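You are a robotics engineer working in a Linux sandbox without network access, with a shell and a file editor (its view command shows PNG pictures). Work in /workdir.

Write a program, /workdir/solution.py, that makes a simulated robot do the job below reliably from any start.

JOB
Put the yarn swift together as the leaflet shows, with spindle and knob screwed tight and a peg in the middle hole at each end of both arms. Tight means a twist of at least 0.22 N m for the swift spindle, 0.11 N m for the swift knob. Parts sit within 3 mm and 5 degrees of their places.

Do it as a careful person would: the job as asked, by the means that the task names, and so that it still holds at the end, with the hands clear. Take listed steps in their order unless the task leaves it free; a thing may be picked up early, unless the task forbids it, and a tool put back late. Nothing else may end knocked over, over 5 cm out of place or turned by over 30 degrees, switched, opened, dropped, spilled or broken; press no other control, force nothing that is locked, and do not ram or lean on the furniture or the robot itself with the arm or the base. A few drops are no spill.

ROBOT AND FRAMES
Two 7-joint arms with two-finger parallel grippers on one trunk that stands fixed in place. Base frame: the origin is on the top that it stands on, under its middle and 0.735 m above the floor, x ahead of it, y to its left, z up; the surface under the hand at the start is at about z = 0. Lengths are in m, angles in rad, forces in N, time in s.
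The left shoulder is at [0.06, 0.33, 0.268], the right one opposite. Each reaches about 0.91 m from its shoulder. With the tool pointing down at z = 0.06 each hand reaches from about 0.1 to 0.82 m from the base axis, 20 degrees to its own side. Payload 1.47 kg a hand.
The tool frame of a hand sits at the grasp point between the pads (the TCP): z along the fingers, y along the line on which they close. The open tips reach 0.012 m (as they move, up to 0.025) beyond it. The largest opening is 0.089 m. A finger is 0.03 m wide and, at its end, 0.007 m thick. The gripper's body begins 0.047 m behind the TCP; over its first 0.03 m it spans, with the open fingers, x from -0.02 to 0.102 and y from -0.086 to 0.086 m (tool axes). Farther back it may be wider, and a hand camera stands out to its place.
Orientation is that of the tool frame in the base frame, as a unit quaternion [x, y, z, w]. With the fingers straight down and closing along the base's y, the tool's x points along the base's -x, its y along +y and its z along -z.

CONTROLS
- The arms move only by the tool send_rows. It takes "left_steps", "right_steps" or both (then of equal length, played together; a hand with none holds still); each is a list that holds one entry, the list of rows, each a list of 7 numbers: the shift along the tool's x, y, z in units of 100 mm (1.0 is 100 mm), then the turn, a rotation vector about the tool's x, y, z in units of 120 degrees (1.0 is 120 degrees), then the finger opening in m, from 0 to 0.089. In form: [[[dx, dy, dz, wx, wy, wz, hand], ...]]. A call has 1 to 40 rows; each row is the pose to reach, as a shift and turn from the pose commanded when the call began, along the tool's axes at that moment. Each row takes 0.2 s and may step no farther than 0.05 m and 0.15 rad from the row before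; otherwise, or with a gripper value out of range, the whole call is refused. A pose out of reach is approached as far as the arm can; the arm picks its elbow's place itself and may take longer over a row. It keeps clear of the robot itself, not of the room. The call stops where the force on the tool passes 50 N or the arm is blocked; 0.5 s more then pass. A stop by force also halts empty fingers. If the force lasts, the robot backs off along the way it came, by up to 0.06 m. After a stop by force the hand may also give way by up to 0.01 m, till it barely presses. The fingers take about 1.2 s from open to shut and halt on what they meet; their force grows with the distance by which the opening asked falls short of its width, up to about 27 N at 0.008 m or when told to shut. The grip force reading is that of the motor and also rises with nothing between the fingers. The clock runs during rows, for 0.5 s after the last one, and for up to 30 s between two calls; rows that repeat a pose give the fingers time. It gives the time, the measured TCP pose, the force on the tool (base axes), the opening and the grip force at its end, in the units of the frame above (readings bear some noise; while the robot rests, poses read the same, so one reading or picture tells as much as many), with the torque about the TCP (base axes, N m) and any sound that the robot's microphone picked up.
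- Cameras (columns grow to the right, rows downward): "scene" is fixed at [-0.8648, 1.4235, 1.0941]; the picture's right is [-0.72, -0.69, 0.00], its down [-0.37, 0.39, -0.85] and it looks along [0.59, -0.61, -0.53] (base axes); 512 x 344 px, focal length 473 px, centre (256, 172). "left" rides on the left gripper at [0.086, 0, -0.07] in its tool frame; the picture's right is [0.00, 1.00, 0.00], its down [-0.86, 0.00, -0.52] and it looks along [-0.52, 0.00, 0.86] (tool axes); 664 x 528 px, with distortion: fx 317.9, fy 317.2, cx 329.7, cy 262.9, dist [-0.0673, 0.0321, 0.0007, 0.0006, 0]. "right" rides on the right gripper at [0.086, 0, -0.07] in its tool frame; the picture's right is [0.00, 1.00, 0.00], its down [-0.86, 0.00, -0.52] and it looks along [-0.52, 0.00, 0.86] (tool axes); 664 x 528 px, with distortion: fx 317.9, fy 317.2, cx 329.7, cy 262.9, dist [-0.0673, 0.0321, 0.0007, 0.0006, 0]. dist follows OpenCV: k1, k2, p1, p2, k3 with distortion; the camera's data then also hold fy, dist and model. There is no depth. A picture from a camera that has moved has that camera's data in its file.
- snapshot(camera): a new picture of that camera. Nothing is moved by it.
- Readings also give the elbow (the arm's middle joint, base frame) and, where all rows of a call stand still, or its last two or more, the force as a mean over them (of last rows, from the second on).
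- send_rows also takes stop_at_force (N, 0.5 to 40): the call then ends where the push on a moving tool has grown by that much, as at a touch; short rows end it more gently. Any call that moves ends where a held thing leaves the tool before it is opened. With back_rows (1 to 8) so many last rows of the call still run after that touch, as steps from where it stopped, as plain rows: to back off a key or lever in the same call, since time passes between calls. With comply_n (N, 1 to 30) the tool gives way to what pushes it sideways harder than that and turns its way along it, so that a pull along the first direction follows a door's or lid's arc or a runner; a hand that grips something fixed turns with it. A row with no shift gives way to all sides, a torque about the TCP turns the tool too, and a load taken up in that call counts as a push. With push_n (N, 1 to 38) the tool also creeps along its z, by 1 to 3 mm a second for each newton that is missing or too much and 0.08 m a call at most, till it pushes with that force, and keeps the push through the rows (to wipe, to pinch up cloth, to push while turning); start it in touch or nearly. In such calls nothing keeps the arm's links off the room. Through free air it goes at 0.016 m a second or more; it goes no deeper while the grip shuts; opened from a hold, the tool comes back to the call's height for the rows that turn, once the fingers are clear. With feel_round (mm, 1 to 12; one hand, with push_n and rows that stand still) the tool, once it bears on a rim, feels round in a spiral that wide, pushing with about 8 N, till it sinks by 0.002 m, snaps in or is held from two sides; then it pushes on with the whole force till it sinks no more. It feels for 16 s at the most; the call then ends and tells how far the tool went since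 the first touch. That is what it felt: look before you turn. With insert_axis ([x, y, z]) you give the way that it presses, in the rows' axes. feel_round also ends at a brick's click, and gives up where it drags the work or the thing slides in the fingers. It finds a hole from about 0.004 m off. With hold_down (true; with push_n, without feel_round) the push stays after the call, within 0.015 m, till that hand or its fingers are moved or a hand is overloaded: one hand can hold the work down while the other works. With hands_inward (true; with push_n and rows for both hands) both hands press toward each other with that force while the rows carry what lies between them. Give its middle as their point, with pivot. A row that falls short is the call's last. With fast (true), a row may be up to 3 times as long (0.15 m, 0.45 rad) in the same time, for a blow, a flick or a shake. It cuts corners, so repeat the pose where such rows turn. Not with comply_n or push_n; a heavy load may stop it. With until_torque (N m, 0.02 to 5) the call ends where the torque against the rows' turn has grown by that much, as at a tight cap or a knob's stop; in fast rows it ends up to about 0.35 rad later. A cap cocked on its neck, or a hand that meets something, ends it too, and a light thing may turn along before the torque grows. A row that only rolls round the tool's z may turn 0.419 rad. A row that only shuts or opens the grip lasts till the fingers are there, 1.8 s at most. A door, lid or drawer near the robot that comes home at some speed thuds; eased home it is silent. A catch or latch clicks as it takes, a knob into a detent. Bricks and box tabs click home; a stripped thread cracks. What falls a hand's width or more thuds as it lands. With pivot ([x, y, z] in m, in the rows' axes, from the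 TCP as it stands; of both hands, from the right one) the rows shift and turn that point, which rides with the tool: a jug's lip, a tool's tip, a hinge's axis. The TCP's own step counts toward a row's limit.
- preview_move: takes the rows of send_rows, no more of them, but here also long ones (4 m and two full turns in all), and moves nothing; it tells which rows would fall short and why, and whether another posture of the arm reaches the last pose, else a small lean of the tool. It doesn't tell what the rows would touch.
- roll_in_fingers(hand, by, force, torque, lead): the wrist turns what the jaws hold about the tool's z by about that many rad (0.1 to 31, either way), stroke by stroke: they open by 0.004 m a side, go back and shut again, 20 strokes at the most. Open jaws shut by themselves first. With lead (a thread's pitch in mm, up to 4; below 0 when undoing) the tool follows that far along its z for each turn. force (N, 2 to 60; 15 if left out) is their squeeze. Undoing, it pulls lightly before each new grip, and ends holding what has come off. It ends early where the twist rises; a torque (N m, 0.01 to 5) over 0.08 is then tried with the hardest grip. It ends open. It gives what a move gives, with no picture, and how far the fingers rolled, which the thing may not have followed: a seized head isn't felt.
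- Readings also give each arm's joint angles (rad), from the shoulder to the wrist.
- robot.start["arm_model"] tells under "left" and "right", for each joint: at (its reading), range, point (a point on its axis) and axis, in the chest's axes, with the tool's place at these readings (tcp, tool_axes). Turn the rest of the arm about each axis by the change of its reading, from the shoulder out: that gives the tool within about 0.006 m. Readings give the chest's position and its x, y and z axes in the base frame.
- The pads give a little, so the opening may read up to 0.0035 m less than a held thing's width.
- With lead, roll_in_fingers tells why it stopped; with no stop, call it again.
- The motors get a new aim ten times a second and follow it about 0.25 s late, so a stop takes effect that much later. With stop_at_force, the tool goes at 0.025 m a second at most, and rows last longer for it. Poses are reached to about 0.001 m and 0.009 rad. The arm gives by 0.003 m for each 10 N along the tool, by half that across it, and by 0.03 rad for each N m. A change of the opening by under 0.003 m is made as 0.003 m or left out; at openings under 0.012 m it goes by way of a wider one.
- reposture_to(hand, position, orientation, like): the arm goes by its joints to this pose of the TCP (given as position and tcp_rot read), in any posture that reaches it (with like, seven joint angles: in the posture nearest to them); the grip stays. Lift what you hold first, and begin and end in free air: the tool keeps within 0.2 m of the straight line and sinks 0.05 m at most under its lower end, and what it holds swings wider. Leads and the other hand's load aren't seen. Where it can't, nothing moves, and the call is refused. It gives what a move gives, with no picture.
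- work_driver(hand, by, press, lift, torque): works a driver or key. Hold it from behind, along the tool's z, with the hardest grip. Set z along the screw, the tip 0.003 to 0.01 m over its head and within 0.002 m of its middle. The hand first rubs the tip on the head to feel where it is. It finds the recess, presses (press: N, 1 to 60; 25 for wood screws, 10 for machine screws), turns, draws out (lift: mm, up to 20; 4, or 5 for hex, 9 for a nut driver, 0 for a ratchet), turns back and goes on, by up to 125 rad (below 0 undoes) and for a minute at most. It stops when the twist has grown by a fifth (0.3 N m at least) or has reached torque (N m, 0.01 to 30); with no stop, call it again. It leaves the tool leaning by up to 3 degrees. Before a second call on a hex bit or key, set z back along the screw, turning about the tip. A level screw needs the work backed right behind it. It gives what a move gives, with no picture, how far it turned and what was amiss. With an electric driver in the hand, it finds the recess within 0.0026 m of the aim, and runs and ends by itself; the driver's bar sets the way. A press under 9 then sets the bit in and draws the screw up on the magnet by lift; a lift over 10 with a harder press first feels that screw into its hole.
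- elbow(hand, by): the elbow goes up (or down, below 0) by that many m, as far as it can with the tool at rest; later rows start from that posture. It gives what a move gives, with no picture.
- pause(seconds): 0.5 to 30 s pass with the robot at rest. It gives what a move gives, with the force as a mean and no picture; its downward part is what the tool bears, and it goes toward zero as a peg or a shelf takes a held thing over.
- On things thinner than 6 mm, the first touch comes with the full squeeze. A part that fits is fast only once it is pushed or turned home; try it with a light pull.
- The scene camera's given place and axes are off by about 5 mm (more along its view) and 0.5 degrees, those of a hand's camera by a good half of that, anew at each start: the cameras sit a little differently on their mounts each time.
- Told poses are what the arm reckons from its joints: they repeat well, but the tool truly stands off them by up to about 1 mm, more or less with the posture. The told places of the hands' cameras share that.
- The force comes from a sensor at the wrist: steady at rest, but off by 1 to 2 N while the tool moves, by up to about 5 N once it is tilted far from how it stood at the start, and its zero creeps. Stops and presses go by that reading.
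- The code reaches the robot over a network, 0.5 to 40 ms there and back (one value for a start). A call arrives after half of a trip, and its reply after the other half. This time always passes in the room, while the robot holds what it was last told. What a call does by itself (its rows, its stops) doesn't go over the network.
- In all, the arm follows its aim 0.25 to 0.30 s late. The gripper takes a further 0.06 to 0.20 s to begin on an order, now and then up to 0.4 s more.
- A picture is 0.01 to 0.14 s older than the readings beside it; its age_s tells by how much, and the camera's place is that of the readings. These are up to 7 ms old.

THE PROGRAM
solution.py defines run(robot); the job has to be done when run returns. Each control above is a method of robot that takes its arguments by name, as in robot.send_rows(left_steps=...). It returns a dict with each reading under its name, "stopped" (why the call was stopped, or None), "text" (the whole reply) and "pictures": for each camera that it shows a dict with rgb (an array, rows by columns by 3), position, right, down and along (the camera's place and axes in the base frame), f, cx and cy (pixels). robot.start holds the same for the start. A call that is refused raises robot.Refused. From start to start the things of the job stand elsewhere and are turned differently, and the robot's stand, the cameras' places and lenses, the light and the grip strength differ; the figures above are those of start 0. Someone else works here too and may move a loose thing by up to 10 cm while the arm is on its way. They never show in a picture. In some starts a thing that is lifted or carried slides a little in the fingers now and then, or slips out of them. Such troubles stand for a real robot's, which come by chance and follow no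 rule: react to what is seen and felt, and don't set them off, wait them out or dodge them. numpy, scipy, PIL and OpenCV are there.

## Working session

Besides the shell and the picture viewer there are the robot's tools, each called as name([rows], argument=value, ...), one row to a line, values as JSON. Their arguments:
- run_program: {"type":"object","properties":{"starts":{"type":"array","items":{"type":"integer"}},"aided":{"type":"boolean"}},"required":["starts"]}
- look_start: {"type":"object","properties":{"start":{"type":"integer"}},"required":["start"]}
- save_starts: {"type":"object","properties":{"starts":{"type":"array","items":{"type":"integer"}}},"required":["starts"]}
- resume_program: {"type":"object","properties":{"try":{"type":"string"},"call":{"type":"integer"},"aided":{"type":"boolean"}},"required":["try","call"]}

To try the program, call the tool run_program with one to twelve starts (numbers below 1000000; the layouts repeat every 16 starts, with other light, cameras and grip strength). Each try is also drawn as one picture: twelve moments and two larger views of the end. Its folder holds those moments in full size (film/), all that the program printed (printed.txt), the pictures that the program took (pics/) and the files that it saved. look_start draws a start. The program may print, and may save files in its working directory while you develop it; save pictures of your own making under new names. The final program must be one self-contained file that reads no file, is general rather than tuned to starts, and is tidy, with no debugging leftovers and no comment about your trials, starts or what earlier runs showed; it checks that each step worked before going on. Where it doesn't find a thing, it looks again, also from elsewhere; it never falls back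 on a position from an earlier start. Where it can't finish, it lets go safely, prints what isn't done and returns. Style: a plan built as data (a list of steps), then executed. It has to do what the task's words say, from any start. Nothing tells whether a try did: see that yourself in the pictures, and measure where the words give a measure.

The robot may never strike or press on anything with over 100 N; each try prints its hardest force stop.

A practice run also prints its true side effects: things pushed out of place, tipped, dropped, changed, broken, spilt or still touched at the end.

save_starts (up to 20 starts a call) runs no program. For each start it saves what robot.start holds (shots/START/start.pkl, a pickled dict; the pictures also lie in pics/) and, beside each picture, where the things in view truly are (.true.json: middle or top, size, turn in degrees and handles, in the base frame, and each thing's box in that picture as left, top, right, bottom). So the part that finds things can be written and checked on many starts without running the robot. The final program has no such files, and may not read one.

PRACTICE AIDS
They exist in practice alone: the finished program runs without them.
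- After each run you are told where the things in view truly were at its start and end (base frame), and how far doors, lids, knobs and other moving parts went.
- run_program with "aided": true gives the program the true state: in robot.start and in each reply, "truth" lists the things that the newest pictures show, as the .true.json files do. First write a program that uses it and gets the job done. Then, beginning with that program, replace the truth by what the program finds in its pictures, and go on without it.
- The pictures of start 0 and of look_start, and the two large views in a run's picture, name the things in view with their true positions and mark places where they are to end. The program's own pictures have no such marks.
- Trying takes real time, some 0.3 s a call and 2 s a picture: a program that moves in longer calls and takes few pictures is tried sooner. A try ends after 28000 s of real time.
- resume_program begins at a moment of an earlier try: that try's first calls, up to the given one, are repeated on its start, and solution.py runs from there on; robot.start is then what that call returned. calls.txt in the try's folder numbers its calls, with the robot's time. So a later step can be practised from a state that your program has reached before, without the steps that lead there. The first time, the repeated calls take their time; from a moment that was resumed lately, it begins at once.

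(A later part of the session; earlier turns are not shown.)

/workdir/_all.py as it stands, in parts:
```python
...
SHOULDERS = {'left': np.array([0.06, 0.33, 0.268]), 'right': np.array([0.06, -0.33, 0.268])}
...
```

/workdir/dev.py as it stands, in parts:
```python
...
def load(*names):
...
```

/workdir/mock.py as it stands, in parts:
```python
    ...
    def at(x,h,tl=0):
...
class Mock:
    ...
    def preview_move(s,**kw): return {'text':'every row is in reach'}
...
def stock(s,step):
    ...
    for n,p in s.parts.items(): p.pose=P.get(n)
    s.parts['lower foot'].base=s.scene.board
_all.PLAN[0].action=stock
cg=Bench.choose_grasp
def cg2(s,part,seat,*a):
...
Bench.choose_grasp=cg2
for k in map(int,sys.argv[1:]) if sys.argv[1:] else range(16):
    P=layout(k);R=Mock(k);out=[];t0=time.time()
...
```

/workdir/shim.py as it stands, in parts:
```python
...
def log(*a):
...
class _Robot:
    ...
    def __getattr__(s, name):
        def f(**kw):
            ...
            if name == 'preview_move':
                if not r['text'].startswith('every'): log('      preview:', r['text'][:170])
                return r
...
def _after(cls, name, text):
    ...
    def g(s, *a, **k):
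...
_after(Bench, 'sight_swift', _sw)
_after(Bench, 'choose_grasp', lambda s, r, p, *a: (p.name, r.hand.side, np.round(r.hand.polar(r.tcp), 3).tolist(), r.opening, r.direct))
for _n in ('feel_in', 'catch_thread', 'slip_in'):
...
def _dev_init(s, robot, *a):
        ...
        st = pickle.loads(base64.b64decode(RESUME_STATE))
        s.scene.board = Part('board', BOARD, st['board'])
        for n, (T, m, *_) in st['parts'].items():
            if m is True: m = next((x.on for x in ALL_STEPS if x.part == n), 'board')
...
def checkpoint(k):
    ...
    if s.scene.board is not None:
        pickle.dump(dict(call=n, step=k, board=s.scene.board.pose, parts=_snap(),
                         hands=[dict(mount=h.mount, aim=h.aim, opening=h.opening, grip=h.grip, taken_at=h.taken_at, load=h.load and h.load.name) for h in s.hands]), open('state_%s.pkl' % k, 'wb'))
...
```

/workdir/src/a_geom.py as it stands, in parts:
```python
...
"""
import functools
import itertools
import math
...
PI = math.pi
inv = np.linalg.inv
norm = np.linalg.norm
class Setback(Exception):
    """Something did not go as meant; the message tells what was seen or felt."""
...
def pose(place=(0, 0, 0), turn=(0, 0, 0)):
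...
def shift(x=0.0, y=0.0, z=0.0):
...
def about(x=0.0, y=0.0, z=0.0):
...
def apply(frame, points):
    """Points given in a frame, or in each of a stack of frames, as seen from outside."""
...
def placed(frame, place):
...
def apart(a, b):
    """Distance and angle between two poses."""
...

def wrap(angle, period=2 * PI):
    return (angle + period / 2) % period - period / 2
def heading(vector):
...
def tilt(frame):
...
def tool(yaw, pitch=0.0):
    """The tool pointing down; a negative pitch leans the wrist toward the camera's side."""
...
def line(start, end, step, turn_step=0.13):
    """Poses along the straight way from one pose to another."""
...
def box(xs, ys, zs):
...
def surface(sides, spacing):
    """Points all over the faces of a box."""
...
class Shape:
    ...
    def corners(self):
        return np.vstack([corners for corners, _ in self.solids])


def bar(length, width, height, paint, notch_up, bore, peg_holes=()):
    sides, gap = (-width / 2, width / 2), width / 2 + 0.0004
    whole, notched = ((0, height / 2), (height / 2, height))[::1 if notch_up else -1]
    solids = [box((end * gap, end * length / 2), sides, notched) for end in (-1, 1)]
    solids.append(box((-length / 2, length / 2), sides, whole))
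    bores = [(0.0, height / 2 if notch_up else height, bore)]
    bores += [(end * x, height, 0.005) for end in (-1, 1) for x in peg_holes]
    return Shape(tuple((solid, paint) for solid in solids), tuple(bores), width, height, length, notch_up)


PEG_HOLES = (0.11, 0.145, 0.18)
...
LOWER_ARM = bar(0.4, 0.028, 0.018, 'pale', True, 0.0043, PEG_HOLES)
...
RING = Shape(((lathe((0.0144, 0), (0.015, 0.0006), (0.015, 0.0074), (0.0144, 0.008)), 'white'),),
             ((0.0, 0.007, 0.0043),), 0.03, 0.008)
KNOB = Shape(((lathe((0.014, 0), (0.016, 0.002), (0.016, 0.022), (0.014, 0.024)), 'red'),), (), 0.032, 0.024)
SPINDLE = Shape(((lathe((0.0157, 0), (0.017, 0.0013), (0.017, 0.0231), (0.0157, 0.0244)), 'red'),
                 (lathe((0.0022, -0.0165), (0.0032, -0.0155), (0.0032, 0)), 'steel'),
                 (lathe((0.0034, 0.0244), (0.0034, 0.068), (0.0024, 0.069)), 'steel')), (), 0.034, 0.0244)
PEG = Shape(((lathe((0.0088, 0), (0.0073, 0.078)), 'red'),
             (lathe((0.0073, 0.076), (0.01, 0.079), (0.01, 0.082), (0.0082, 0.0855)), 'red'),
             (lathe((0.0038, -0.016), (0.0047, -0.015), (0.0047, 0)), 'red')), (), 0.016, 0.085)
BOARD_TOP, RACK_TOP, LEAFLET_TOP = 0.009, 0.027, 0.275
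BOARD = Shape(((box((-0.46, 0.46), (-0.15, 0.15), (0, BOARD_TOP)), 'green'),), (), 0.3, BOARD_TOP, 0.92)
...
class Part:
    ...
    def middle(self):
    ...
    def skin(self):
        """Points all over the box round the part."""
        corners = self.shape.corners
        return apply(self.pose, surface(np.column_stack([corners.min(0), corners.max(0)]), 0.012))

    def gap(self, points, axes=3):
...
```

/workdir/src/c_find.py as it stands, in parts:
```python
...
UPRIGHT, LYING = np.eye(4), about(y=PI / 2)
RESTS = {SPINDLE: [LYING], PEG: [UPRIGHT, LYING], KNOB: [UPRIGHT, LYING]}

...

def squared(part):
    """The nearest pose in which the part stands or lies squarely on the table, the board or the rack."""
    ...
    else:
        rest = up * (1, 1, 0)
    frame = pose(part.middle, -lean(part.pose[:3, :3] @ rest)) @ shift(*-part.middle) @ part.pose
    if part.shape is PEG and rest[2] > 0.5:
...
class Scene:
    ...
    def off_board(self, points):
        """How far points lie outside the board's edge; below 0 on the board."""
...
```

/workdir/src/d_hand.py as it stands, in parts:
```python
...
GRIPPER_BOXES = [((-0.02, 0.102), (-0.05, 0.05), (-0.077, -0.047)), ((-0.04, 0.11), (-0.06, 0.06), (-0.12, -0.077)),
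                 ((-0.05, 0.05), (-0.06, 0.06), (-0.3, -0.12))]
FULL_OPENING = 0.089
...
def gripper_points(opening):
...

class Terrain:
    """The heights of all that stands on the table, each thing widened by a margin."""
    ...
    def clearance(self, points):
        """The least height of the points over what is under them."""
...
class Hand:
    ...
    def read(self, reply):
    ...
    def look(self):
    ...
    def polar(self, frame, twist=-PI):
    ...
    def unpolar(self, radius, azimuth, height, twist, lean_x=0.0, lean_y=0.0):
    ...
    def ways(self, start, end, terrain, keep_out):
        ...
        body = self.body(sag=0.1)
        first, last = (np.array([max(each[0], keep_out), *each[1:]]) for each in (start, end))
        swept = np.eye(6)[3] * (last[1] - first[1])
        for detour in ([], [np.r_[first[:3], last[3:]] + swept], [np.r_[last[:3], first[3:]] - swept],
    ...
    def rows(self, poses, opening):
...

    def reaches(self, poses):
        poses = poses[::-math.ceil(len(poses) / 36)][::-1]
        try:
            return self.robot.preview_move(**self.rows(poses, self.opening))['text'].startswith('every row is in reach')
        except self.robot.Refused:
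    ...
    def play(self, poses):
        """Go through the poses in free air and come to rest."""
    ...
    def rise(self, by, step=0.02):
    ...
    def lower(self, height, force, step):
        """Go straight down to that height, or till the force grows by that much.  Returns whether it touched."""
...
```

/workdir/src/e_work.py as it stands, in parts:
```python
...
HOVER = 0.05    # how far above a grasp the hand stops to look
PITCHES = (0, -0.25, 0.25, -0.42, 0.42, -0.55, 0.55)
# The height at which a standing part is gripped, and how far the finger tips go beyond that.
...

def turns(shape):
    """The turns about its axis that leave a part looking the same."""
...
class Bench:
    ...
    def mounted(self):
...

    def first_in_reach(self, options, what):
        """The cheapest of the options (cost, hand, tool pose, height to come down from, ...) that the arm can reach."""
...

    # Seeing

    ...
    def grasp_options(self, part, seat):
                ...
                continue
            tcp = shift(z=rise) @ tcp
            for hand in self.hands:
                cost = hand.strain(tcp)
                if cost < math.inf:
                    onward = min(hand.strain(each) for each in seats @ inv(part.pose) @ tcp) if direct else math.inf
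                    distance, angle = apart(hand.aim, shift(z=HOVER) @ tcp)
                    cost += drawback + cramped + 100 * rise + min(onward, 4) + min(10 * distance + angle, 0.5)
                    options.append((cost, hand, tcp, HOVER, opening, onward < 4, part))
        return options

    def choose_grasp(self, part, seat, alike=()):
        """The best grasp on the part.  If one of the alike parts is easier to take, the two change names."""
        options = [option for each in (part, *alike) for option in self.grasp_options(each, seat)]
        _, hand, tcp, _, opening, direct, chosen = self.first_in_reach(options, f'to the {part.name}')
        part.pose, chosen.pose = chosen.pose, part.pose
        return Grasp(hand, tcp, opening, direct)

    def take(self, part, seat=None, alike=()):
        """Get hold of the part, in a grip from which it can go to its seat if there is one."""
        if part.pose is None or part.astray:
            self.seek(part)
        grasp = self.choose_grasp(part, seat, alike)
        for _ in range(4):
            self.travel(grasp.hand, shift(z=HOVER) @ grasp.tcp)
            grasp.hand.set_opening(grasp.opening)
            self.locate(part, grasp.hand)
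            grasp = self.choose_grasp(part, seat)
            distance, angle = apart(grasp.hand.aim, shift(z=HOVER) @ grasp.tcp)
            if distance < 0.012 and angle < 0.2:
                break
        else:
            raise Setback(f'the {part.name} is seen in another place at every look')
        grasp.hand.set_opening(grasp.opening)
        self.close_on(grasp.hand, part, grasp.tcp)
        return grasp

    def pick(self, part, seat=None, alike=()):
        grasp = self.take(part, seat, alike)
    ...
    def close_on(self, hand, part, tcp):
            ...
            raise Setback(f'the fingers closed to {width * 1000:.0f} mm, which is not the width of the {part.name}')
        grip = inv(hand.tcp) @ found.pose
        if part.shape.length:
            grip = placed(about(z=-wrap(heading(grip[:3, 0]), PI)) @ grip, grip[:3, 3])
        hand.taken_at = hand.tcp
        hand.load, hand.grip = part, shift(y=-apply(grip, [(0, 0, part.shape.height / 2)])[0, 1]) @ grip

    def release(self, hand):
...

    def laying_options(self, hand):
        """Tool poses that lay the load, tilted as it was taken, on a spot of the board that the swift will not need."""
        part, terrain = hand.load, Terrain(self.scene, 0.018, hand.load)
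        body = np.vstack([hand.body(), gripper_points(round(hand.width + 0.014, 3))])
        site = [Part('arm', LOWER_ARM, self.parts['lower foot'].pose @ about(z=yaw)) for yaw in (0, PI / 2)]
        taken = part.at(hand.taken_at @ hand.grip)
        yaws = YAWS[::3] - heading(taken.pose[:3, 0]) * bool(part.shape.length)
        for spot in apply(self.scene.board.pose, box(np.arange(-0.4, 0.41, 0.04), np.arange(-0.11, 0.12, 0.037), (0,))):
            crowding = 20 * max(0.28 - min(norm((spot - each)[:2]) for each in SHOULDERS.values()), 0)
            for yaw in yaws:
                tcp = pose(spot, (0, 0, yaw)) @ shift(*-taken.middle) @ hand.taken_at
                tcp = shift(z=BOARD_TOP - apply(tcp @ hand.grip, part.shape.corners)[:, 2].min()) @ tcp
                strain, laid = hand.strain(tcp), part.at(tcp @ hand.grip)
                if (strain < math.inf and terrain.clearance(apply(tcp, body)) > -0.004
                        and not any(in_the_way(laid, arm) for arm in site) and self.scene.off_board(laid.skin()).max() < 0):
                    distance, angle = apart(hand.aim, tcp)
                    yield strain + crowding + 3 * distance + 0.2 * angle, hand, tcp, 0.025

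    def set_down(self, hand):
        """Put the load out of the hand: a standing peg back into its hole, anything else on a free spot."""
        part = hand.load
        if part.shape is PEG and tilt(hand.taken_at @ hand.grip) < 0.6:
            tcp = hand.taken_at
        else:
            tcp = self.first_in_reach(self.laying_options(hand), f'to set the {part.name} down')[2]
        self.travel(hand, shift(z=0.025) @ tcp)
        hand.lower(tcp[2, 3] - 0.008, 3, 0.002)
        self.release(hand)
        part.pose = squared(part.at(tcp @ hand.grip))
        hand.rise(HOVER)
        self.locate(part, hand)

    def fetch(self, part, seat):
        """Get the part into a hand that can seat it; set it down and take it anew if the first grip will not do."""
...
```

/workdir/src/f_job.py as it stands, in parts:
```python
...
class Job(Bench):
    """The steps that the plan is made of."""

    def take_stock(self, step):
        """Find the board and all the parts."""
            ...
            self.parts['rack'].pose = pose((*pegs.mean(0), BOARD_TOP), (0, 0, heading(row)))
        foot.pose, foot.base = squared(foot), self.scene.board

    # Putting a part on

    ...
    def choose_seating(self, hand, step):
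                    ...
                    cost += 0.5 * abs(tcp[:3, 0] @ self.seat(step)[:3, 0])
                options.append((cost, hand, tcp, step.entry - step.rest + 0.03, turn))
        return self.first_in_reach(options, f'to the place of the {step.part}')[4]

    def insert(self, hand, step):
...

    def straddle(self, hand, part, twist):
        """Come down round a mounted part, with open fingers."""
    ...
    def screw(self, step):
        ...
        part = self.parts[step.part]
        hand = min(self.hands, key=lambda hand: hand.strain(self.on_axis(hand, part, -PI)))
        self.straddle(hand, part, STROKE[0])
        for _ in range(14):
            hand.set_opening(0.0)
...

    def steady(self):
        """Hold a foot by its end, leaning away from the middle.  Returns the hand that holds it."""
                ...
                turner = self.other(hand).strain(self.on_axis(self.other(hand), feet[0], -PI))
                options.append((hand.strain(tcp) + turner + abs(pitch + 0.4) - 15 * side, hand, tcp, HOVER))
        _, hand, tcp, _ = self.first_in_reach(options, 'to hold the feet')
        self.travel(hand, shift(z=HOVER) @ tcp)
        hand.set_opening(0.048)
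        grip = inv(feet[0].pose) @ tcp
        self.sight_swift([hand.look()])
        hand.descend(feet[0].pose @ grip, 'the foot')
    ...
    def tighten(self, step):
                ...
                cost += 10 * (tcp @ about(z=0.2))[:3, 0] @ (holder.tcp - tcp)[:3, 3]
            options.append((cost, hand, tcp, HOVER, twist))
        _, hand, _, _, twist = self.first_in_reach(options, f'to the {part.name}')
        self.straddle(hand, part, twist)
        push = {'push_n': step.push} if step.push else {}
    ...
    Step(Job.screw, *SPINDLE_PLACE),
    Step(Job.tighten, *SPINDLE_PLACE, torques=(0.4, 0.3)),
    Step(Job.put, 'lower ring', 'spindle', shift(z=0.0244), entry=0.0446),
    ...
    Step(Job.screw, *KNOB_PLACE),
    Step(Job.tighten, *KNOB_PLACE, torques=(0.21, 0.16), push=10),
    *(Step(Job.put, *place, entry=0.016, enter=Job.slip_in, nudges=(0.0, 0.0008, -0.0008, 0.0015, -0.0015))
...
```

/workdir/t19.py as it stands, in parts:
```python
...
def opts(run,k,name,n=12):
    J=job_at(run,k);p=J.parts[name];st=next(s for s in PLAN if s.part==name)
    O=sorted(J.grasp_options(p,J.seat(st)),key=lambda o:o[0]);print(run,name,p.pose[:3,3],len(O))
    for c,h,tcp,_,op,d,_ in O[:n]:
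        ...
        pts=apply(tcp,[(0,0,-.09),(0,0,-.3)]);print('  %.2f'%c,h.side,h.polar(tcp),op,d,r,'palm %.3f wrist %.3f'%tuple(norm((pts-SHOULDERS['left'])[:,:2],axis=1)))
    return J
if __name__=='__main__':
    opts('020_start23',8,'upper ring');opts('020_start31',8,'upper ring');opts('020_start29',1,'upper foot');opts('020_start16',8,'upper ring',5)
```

```bash
cd /workdir && cp -r src src_020 && python - <<'E'
def sub(f,*pairs):
    s=open(f).read()
    for a,b in zip(pairs[::2],pairs[1::2]):
        assert s.count(a)==1,(f,s.count(a),a)
        s=s.replace(a,b)
    open(f,'w').write(s)
open('/workdir/ed.py','w').write('''def sub(f,*pairs):
    f='/workdir/'+f;s=open(f).read()
    for a,b in zip(pairs[::2],pairs[1::2]):
        assert s.count(a)==1,(f,s.count(a),a)
        s=s.replace(a,b)
    open(f,'w').write(s)
def cut(f,a,b,new):
    f='/workdir/'+f;s=open(f).read();assert s.count(a)==1,(a,s.count(a));i=s.index(a);j=s.index(b,i+1) if b else len(s)
    open(f,'w').write(s[:i]+new+s[j:])
''')
from ed import *
sub('src/a_geom.py',
"""def wrap(angle""","""def close(a, b):
    distance, angle = apart(a, b)
    return distance < 0.012 and angle < 0.12


def wrap(angle""",
"""        return np.vstack([corners for corners, _ in self.solids])
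""","""        return np.vstack([corners for corners, _ in self.solids])

    @functools.cached_property
    def skin(self):
        \"\"\"Points all over the part.\"\"\"
        pieces = []
        for corners, _ in self.solids:
            points = surface(np.column_stack([corners.min(0), corners.max(0)]), 0.012)
            if not self.length:
                points[:, :2] /= (norm(points[:, :2], axis=1, keepdims=True) / corners[:, 0].max()).clip(1)
            pieces.append(points)
        return np.vstack(pieces)
""",
"""        \"\"\"Points all over the box round the part.\"\"\"
        corners = self.shape.corners
        return apply(self.pose, surface(np.column_stack([corners.min(0), corners.max(0)]), 0.012))
""","""        return apply(self.pose, self.shape.skin)
""")
sub('src/c_find.py',
"RESTS = {SPINDLE: [LYING], PEG: [UPRIGHT, LYING], KNOB: [UPRIGHT, LYING]}",
"SPINDLE_DIP = 0.28      # the spindle lies on its collar alone, or also on its tip\nRESTS = {SPINDLE: [LYING], PEG: [UPRIGHT, LYING], KNOB: [UPRIGHT, LYING]}",
"""        rest = up * (1, 1, 0)
""","""        rest = up * (1, 1, 0) + (0, 0, -SPINDLE_DIP * (part.shape is SPINDLE and up[2] < -SPINDLE_DIP / 2))
""")
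sub('src/d_hand.py',
"""                 ((-0.05, 0.05), (-0.06, 0.06), (-0.3, -0.12))]""",
"""                 ((-0.06, -0.04), (-0.025, 0.025), (-0.125, -0.077)), ((-0.05, 0.05), (-0.06, 0.06), (-0.3, -0.12))]""",
"""        \"\"\"Ways between two polar poses, as (height, stops), that do their turning that far out from the shoulder.\"\"\"""",
"""        \"\"\"Ways between two polar poses, as (height, stops), that do their turning that far from the arms' bases.\"\"\"""",
"""        first, last = (np.array([max(each[0], keep_out), *each[1:]]) for each in (start, end))
""","""        first, last = (self.polar(drawn_back(self.unpolar(*each), keep_out), each[3]) for each in (start, end))
""",
"""class Terrain:""","""def drawn_back(frame, distance):
    \"\"\"A tool pose moved out to that distance from the nearer arm's base; a leaning tool goes out backward.\"\"\"
    offset = min(((frame[:3, 3] - each)[:2] for each in SHOULDERS.values()), key=norm)
    way = 0.2 * offset / norm(offset) - frame[:2, 2] * (frame[:2, 2] @ offset < 0)
    return shift(*way / norm(way) * max(distance - norm(offset), 0)) @ frame


class Terrain:""",
"""    def reaches(self, poses):
        poses = poses[::-math.ceil(len(poses) / 36)][::-1]
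        try:
            return self.robot.preview_move(**self.rows(poses, self.opening))""","""    def reaches(self, poses, opening):
        poses = poses[::-math.ceil(len(poses) / 36)][::-1]
        try:
            return self.robot.preview_move(**self.rows(poses, opening))""")
cut('src/e_work.py',"PITCHES = ","def turns(shape)",'''PITCHES = (0, -0.25, 0.25, -0.42, 0.42, -0.55, 0.55, 0.75, 0.95)
# The height at which a standing part is gripped, and how far the finger tips go beyond that.
GRIP_POINTS = {RING: (0.004, 0.003), KNOB: (0.008, 0.003), SPINDLE: (0.008, 0.003), PEG: (0.08, 0.022)}
SLIDES = [pose((x, 0, z), (0, turn, 0)) for x, z, turn in box((-0.007, 0, 0.007), (0, 0.006), (-0.15, 0, 0.15))]


@dataclass
class Option:
    """A tool pose that would serve for something."""
    cost: float
    hand: Hand
    tcp: np.ndarray
    above: float = HOVER        # the height from which the hand comes down to it
    opening: float = None       # of the fingers, if it is to change
    part: Part = None           # that is to be gripped
    direct: bool = False        # whether the part can go from this grip straight to its place

    @property
    def hover(self):
        return shift(z=self.above) @ self.tcp

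    def like(self, other):
        return self.hand is other.hand and close(self.tcp, other.tcp)


def grips(part):
    """Ways to take a part as it lies: the tool's pose, how much higher it may stand, its drawback, if it is direct."""
    shape, frame, axis = part.shape, part.pose, part.pose[:3, 2]
    if shape.length:
        along = pose(part.middle, (0, 0, heading(frame[:3, 0]))) @ about(y=-math.asin(frame[2, 0]))
        for end, (offset, drawback) in itertools.product((0, PI), ((0.038, 0), (0.055, 0.5), (0.0, 0.2))):
            yield (along @ about(z=end) @ shift(offset, 0, TIP + 0.003 - shape.height / 2) @ tool(0), 0.006, drawback,
                   offset > 0 and tilt(frame) < 0.25)
    elif axis[2] > 0.6:
        (height, beyond), leaning = GRIP_POINTS[shape], tilt(frame) > 0.09
        centre = apply(frame, [(0, 0, height)])[0]
        for yaw, pitch in itertools.product(heading(axis) + np.array([0, PI]) if leaning else YAWS, PITCHES):
            for offset in (0,) if shape is PEG else (0.011,) if pitch > 0.6 else (0, -0.008, 0.008):
                square = not leaning and abs(pitch) + 30 * abs(offset) < (0.5 if shape is RING else 0.1)
                yield (pose(centre) @ tool(yaw, pitch) @ shift(offset, 0, beyond - TIP), 0.0035,
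                       abs(pitch) + 20 * abs(offset), shape is PEG or square)
    else:
        centre = apply(frame, [(0, 0, 0.05 if shape is PEG else shape.height / 2)])[0]
        for end, pitch in itertools.product((PI, 0), PITCHES):
            slope = math.asin(axis[2]) - pitch      # of the tool, once the part is upright
            yield (pose(centre) @ tool(heading(axis) + end, pitch) @ shift(z=-0.014), 0.012, 3 * abs(slope - 0.35),
                   end == PI and 0.2 < slope < 0.6 and shape is not KNOB)


def pinched(part):
    """A part's pose in the tool's frame, once the closing pads have centred and squared it."""
    axis = part.pose[:3, 1 if part.shape.length else 2]
    wanted = axis * ((0, 1, 0) if part.shape.length else (1, 0, 1))
    return pose(part.middle * (1, 0, 1), np.cross(axis, wanted / norm(wanted))) @ shift(*-part.middle) @ part.pose


''')
cut('src/e_work.py',"    def first_in_reach","    # Seeing",'''    def first_in_reach(self, options, what, failed=()):
        """The cheapest of the options that the arm can reach, leaving out those like one that has failed."""
        failed = list(failed)
        for option in sorted((each for each in options if each.cost < math.inf), key=lambda each: each.cost):
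            if len(failed) < 150 and not any(map(option.like, failed)):
                hand = option.hand
                self.park(self.other(hand))
                with contextlib.suppress(Setback):
                    if hand.reaches(self.route(hand, option.hover) + [option.tcp], option.opening or hand.opening):
                        return option
                failed.append(option)
        raise Setback(f'no hand has a free way {what}')

''')
sub('src/a_geom.py',"import functools\n","import contextlib\nimport functools\n")
cut('src/e_work.py',"            tcp = shift(z=rise) @ tcp\n","    def pick(",'''            tcp = shift(z=rise) @ tcp
            for hand in self.hands:
                cost = hand.strain(tcp)
                if cost < math.inf:
                    onward = min(hand.strain(each) for each in seats @ inv(part.pose) @ tcp) if direct else math.inf
                    distance, angle = apart(hand.aim, shift(z=HOVER) @ tcp)
                    cost += drawback + cramped + 100 * rise + min(onward, 4) + min(10 * distance + angle, 0.5)
                    options.append(Option(cost, hand, tcp, opening=opening, part=part, direct=onward < 4))
        return options

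    def take(self, part, seat=None, alike=()):
        """Get hold of the part, in a grip from which it can go to its seat if there is one.

        If one of the alike parts is easier to take, the two change names.
        """
        if part.pose is None or part.astray:
            self.seek(part)
        what, failed = f'to the {part.name}', []
        for _ in range(6):
            options = [option for each in (part, *alike) for option in self.grasp_options(each, seat)]
            planned = self.first_in_reach(options, what, failed)
            part.pose, planned.part.pose, hand = planned.part.pose, part.pose, planned.hand
            self.travel(hand, planned.hover)
            hand.set_opening(planned.opening)
            self.locate(part, hand)
            options = [each for each in self.grasp_options(part, seat) if each.hand is hand and close(each.hover, hand.aim)]
            try:
                grasp = self.first_in_reach(options, what)
            except Setback:
                failed.append(planned)
                continue
            hand.set_opening(grasp.opening)
            self.close_on(hand, part, grasp.tcp)
            return grasp
        raise Setback(f'no grasp on the {part.name} holds good at a close look')

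''')
sub('src/e_work.py',
"""        grip = inv(hand.tcp) @ found.pose
        if part.shape.length:
            grip = placed(about(z=-wrap(heading(grip[:3, 0]), PI)) @ grip, grip[:3, 3])
        hand.taken_at = hand.tcp
        hand.load, hand.grip = part, shift(y=-apply(grip, [(0, 0, part.shape.height / 2)])[0, 1]) @ grip
""","""        hand.load, hand.grip, hand.taken_at = part, pinched(part.at(inv(hand.tcp) @ found.pose)), hand.tcp
""")
cut('src/e_work.py',"    def laying_options","    def fetch(",'''    def laying_options(self, hand):
        """Ways to lay the load, level or tilted as it was taken, on a spot of the board that the swift will not need."""
        part, terrain = hand.load, Terrain(self.scene, 0.018, hand.load)
        body = np.vstack([hand.body(), gripper_points(round(hand.width + 0.014, 3))])
        site = [Part('arm', LOWER_ARM, self.parts['lower foot'].pose @ about(z=yaw)) for yaw in (0, PI / 2)]
        taken = part.at(hand.taken_at @ hand.grip)
        level = part.at(squared(taken, dip=0))
        yaws = YAWS[::3] - heading(taken.pose[:3, 0]) * bool(part.shape.length)
        spots = apply(self.scene.board.pose, box(np.arange(-0.4, 0.41, 0.04), np.arange(-0.11, 0.12, 0.037), (0,)))
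        for drawback, lying in enumerate([level] if close(level.pose, taken.pose) else [level, taken]):
            centred = shift(*-lying.middle[:2], BOARD_TOP - apply(lying.pose, part.shape.corners)[:, 2].min()) @ lying.pose
            for spot, yaw in itertools.product(spots, yaws):
                laid = part.at(pose(spot, (0, 0, yaw)) @ centred)
                tcp = laid.pose @ inv(hand.grip)
                strain = hand.strain(tcp)
                if (strain < math.inf and terrain.clearance(apply(tcp, body)) > -0.003
                        and not any(in_the_way(laid, arm) for arm in site) and self.scene.off_board(laid.skin()).max() < 0):
                    distance, angle = apart(hand.aim, tcp)
                    crowding = 20 * max(0.28 - min(norm((spot - each)[:2]) for each in SHOULDERS.values()), 0)
                    yield Option(2 * drawback + strain + crowding + 3 * distance + 0.2 * angle, hand, tcp, 0.025)

    def set_down(self, hand):
        """Lay the load on a free spot of the board."""
        part, spot = hand.load, self.first_in_reach(self.laying_options(hand), f'to set the {hand.load.name} down')
        self.travel(hand, spot.hover)
        hand.lower(spot.tcp[2, 3] - 0.008, 3, 0.002)
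        self.release(hand)
        part.pose = squared(part.at(spot.tcp @ hand.grip))
        hand.rise(HOVER)
        self.locate(part, hand)

''')
sub('src/e_work.py',"""        \"\"\"Lay the load on a free spot of the board.\"\"\"
        part, spot = hand.load, self.first_in_reach(self.laying_options(hand), f'to set the {hand.load.name} down')
""","""        \"\"\"Put the load out of the hand: a standing peg back into its hole, anything else on a free spot.\"\"\"
        part = hand.load
        if part.shape is PEG and tilt(hand.taken_at @ hand.grip) < 0.6:
            spot = Option(0, hand, hand.taken_at, 0.025)
        else:
            spot = self.first_in_reach(self.laying_options(hand), f'to set the {part.name} down')
""")
sub('src/c_find.py',"def squared(part):","def squared(part, dip=SPINDLE_DIP):","-SPINDLE_DIP * (part.shape is SPINDLE and up[2] < -SPINDLE_DIP / 2))","-dip * (part.shape is SPINDLE and up[2] < -dip / 2))")
sub('src/f_job.py',
"""                options.append((cost, hand, tcp, step.entry - step.rest + 0.03, turn))
        return self.first_in_reach(options, f'to the place of the {step.part}')[4]
""","""                options.append(Option(cost, hand, tcp, step.entry - step.rest + 0.03))
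        tcp = self.first_in_reach(options, f'to the place of the {step.part}').tcp
        return inv(shift(z=step.rest) @ self.seat(step)) @ tcp @ hand.grip
""",
"""                options.append((hand.strain(tcp) + turner + abs(pitch + 0.4) - 15 * side, hand, tcp, HOVER))
        _, hand, tcp, _ = self.first_in_reach(options, 'to hold the feet')
        self.travel(hand, shift(z=HOVER) @ tcp)
        hand.set_opening(0.048)
        grip = inv(feet[0].pose) @ tcp
""","""                options.append(Option(hand.strain(tcp) + turner + abs(pitch + 0.4) - 15 * side, hand, tcp))
        hold = self.first_in_reach(options, 'to hold the feet')
        hand, grip = hold.hand, inv(feet[0].pose) @ hold.tcp
        self.travel(hand, hold.hover)
        hand.set_opening(0.048)
""",
"""            options.append((cost, hand, tcp, HOVER, twist))
        _, hand, _, _, twist = self.first_in_reach(options, f'to the {part.name}')
""","""            options.append(Option(cost, hand, tcp))
        chosen = self.first_in_reach(options, f'to the {part.name}')
        hand, twist = chosen.hand, chosen.hand.polar(chosen.tcp)[3]
""",
"""        foot.pose, foot.base = squared(foot), self.scene.board
""","""        foot.pose, foot.base = squared(foot), self.scene.board
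        self.home = foot.pose
""",
"""    \"\"\"The steps that the plan is made of.\"\"\"
""","""    \"\"\"The steps that the plan is made of.\"\"\"
    home = None     # the pose in which the lower foot was found
""",
"""        hand = min(self.hands, key=lambda hand: hand.strain(self.on_axis(hand, part, -PI)))
        self.straddle(hand, part, STROKE[0])
""","""        hand = self.turner(part)
        self.straddle(hand, part, STROKE[0])
""",
"""    def straddle(""","""    def turner(self, part):
        return min(self.hands, key=lambda hand: hand.strain(self.on_axis(hand, part, -PI)))

    def straddle(""",
"""    def steady(self):""","""    def centre(self, step):
        \"\"\"If the swift has crept over the board, slide it back by the part on its axis.\"\"\"
        part, foot = self.parts[step.part], self.parts['lower foot']
        distance, angle = apart(foot.pose, self.home)
        if distance > 0.002 or angle > 0.03:
            hand = self.turner(part)
            self.straddle(hand, part, np.clip(hand.twist, STROKE[1], STROKE[0]))
            hand.set_opening(0.0)
            move = self.home @ inv(foot.pose)
            hand.play(line(hand.aim, move @ hand.aim, 0.002, 0.02))
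            self.let_go(hand)
            for each in self.mounted():
                each.pose = move @ each.pose
            self.sight_swift([hand.look()])

    def steady(self):""",
"""    Step(Job.tighten, *SPINDLE_PLACE""","""    Step(Job.centre, *SPINDLE_PLACE),
    Step(Job.tighten, *SPINDLE_PLACE""",
"""    Step(Job.tighten, *KNOB_PLACE""","""    Step(Job.centre, *KNOB_PLACE),
    Step(Job.tighten, *KNOB_PLACE""")
sub('shim.py',"""_after(Bench, 'choose_grasp', lambda s, r, p, *a: (p.name, r.hand.side, np.round(r.hand.polar(r.tcp), 3).tolist(), r.opening, r.direct))""",
"""_after(Bench, 'first_in_reach', lambda s, r, o, what, *a: '%s: %s %s c%.2f %s %s' % (what, r.hand.side[0].upper(), np.round(r.hand.polar(r.tcp), 2).tolist(), r.cost, r.opening or '', '' if r.direct or not r.part else 'INDIRECT'))""",
"""        s.scene.board = Part('board', BOARD, st['board'])
""","""        s.scene.board = Part('board', BOARD, st['board']); s.home = st.get('home', st['parts']['lower foot'][0])
""","dict(call=n, step=k,","dict(call=n, step=k, home=s.home,",
"""log('      preview:', r['text'][:170])""","""log('      preview:', r['text'][:240])""")
cut('mock.py',"cg=Bench.choose_grasp","for k in map(int",'''cg=Bench.take
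def cg2(s,part,*a):
    t0=time.time();g=cg(s,part,*a);pl=g.hand.polar(g.tcp)
    out.append('%s:%s%s%s%s'%(part.name.replace('lower ','l').replace('upper ','u'),g.hand.side[0].upper(),'' if g.direct else '*','/%.1f'%norm(pl[4:]) if norm(pl[4:])>.1 else '','' if time.time()-t0<3 else '(%.0fs)'%(time.time()-t0)))
    if V: print(part.name,g.hand.side,pl,g.opening,g.direct)
    return g
Bench.take=cg2
''')
sub('mock.py',"s.parts['lower foot'].base=s.scene.board","s.parts['lower foot'].base=s.scene.board;s.home=P['lower foot']")
cut('t19.py',"    O=sorted","    return J",'''    O=sorted(J.grasp_options(p,J.seat(st)),key=lambda o:o.cost);print(run,name,p.pose[:3,3],len(O))
    for o in O[:n]:
        c,h,tcp,op,d=o.cost,o.hand,o.tcp,o.opening,o.direct
        try: r=J.route(h,shift(z=HOVER)@tcp);r='zmax %.3f'%max(x[2,3] for x in r)
        except Setback as e: r=str(e)
        pts=apply(tcp,[(0,0,-.09),(0,0,-.3)]);print('  %.2f'%c,h.side,h.polar(tcp).round(2),op,d,r,'palm %.3f wrist %.3f'%tuple(norm((pts-SHOULDERS['left'])[:,:2],axis=1)))
''')
sub('t19.py',"opts('020_start23',8,'upper ring');opts('020_start31',8,'upper ring');opts('020_start29',1,'upper foot');opts('020_start16',8,'upper ring',5)","opts('020_start23',8,'upper ring',14);opts('020_start31',8,'upper ring',14);opts('020_start29',1,'upper foot')")
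E
python t19.py
```

```text
020_start23 upper ring [0.1585 0.3339 0.009 ] 15
  1.79 left [ 0.1   0.04  0.04 -3.18  0.01  0.25] 0.048 True zmax 0.142 palm 0.126 wrist 0.178
  2.55 right [ 0.67  1.42  0.04 -4.56  0.25  0.04] 0.048 True zmax 0.326 palm 0.126 wrist 0.178
  5.90 left [ 0.1   0.04  0.04 -3.18  0.02  0.42] 0.048 False zmax 0.143 palm 0.137 wrist 0.223
  5.95 left [ 0.1   0.04  0.04 -2.92 -0.09  0.41] 0.048 False zmax 0.143 palm 0.136 wrist 0.221
  5.96 left [ 0.1   0.04  0.04 -3.18  0.02  0.55] 0.048 False zmax 0.143 palm 0.150 wrist 0.260
  6.01 left [ 0.1   0.05  0.04 -2.93 -0.12  0.54] 0.048 False zmax 0.143 palm 0.149 wrist 0.259
  6.09 left [ 0.1   0.06  0.04 -2.68 -0.25  0.49] 0.048 False zmax 0.143 palm 0.146 wrist 0.253
  6.16 left [ 0.11  0.02  0.04 -0.28  0.21  0.72] 0.048 False the left hand has no clear way palm 0.165 wrist 0.307
  6.20 left [ 0.1   0.07  0.04 -2.43 -0.36  0.42] 0.048 False zmax 0.143 palm 0.141 wrist 0.243
  6.25 left [ 0.11  0.09  0.04 -5.85 -0.4   0.86] 0.048 False zmax 0.144 palm 0.178 wrist 0.346
  6.33 left [ 0.11  0.11  0.04 -5.61 -0.59  0.74] 0.048 False zmax 0.144 palm 0.171 wrist 0.335
  6.45 left [ 0.11  0.13  0.04 -5.37 -0.75  0.58] 0.048 False the left hand has no clear way palm 0.161 wrist 0.319
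  6.68 right [ 0.67  1.41  0.04 -1.68  0.75 -0.08] 0.048 False the right hand has no clear way palm 0.165 wrist 0.307
  6.76 right [ 0.67  1.42  0.04 -4.56  0.42  0.06] 0.048 False zmax 0.327 palm 0.137 wrist 0.223
020_start31 upper ring [ 0.0591  0.2486 -0.    ] 7
  6.13 left [ 0.09 -1.58  0.03 -3.13 -0.01  0.55] 0.048 False zmax 0.330 palm 0.133 wrist 0.243
  6.18 left [ 0.09 -1.6   0.03 -3.38  0.13  0.53] 0.048 False the left hand has no clear way palm 0.132 wrist 0.241
  6.19 left [ 0.09 -1.57  0.03 -2.88 -0.14  0.53] 0.048 False the left hand has no clear way palm 0.132 wrist 0.241
  6.29 right [ 0.57  1.56  0.03 -2.61  0.48 -0.82] 0.048 False the right hand has no clear way palm 0.160 wrist 0.328
  6.35 right [ 0.57  1.57  0.03 -0.27 -0.14 -0.53] 0.048 False the right hand has no clear way palm 0.132 wrist 0.241
  6.36 right [ 0.57  1.57  0.03 -6.02  0.14 -0.53] 0.048 False the right hand has no clear way palm 0.132 wrist 0.241
  6.42 left [ 0.09 -1.52  0.03 -5.81 -0.43  0.85] 0.048 False the left hand has no clear way palm 0.160 wrist 0.328
020_start29 upper foot [0.133  0.0688 0.0055] 0
```

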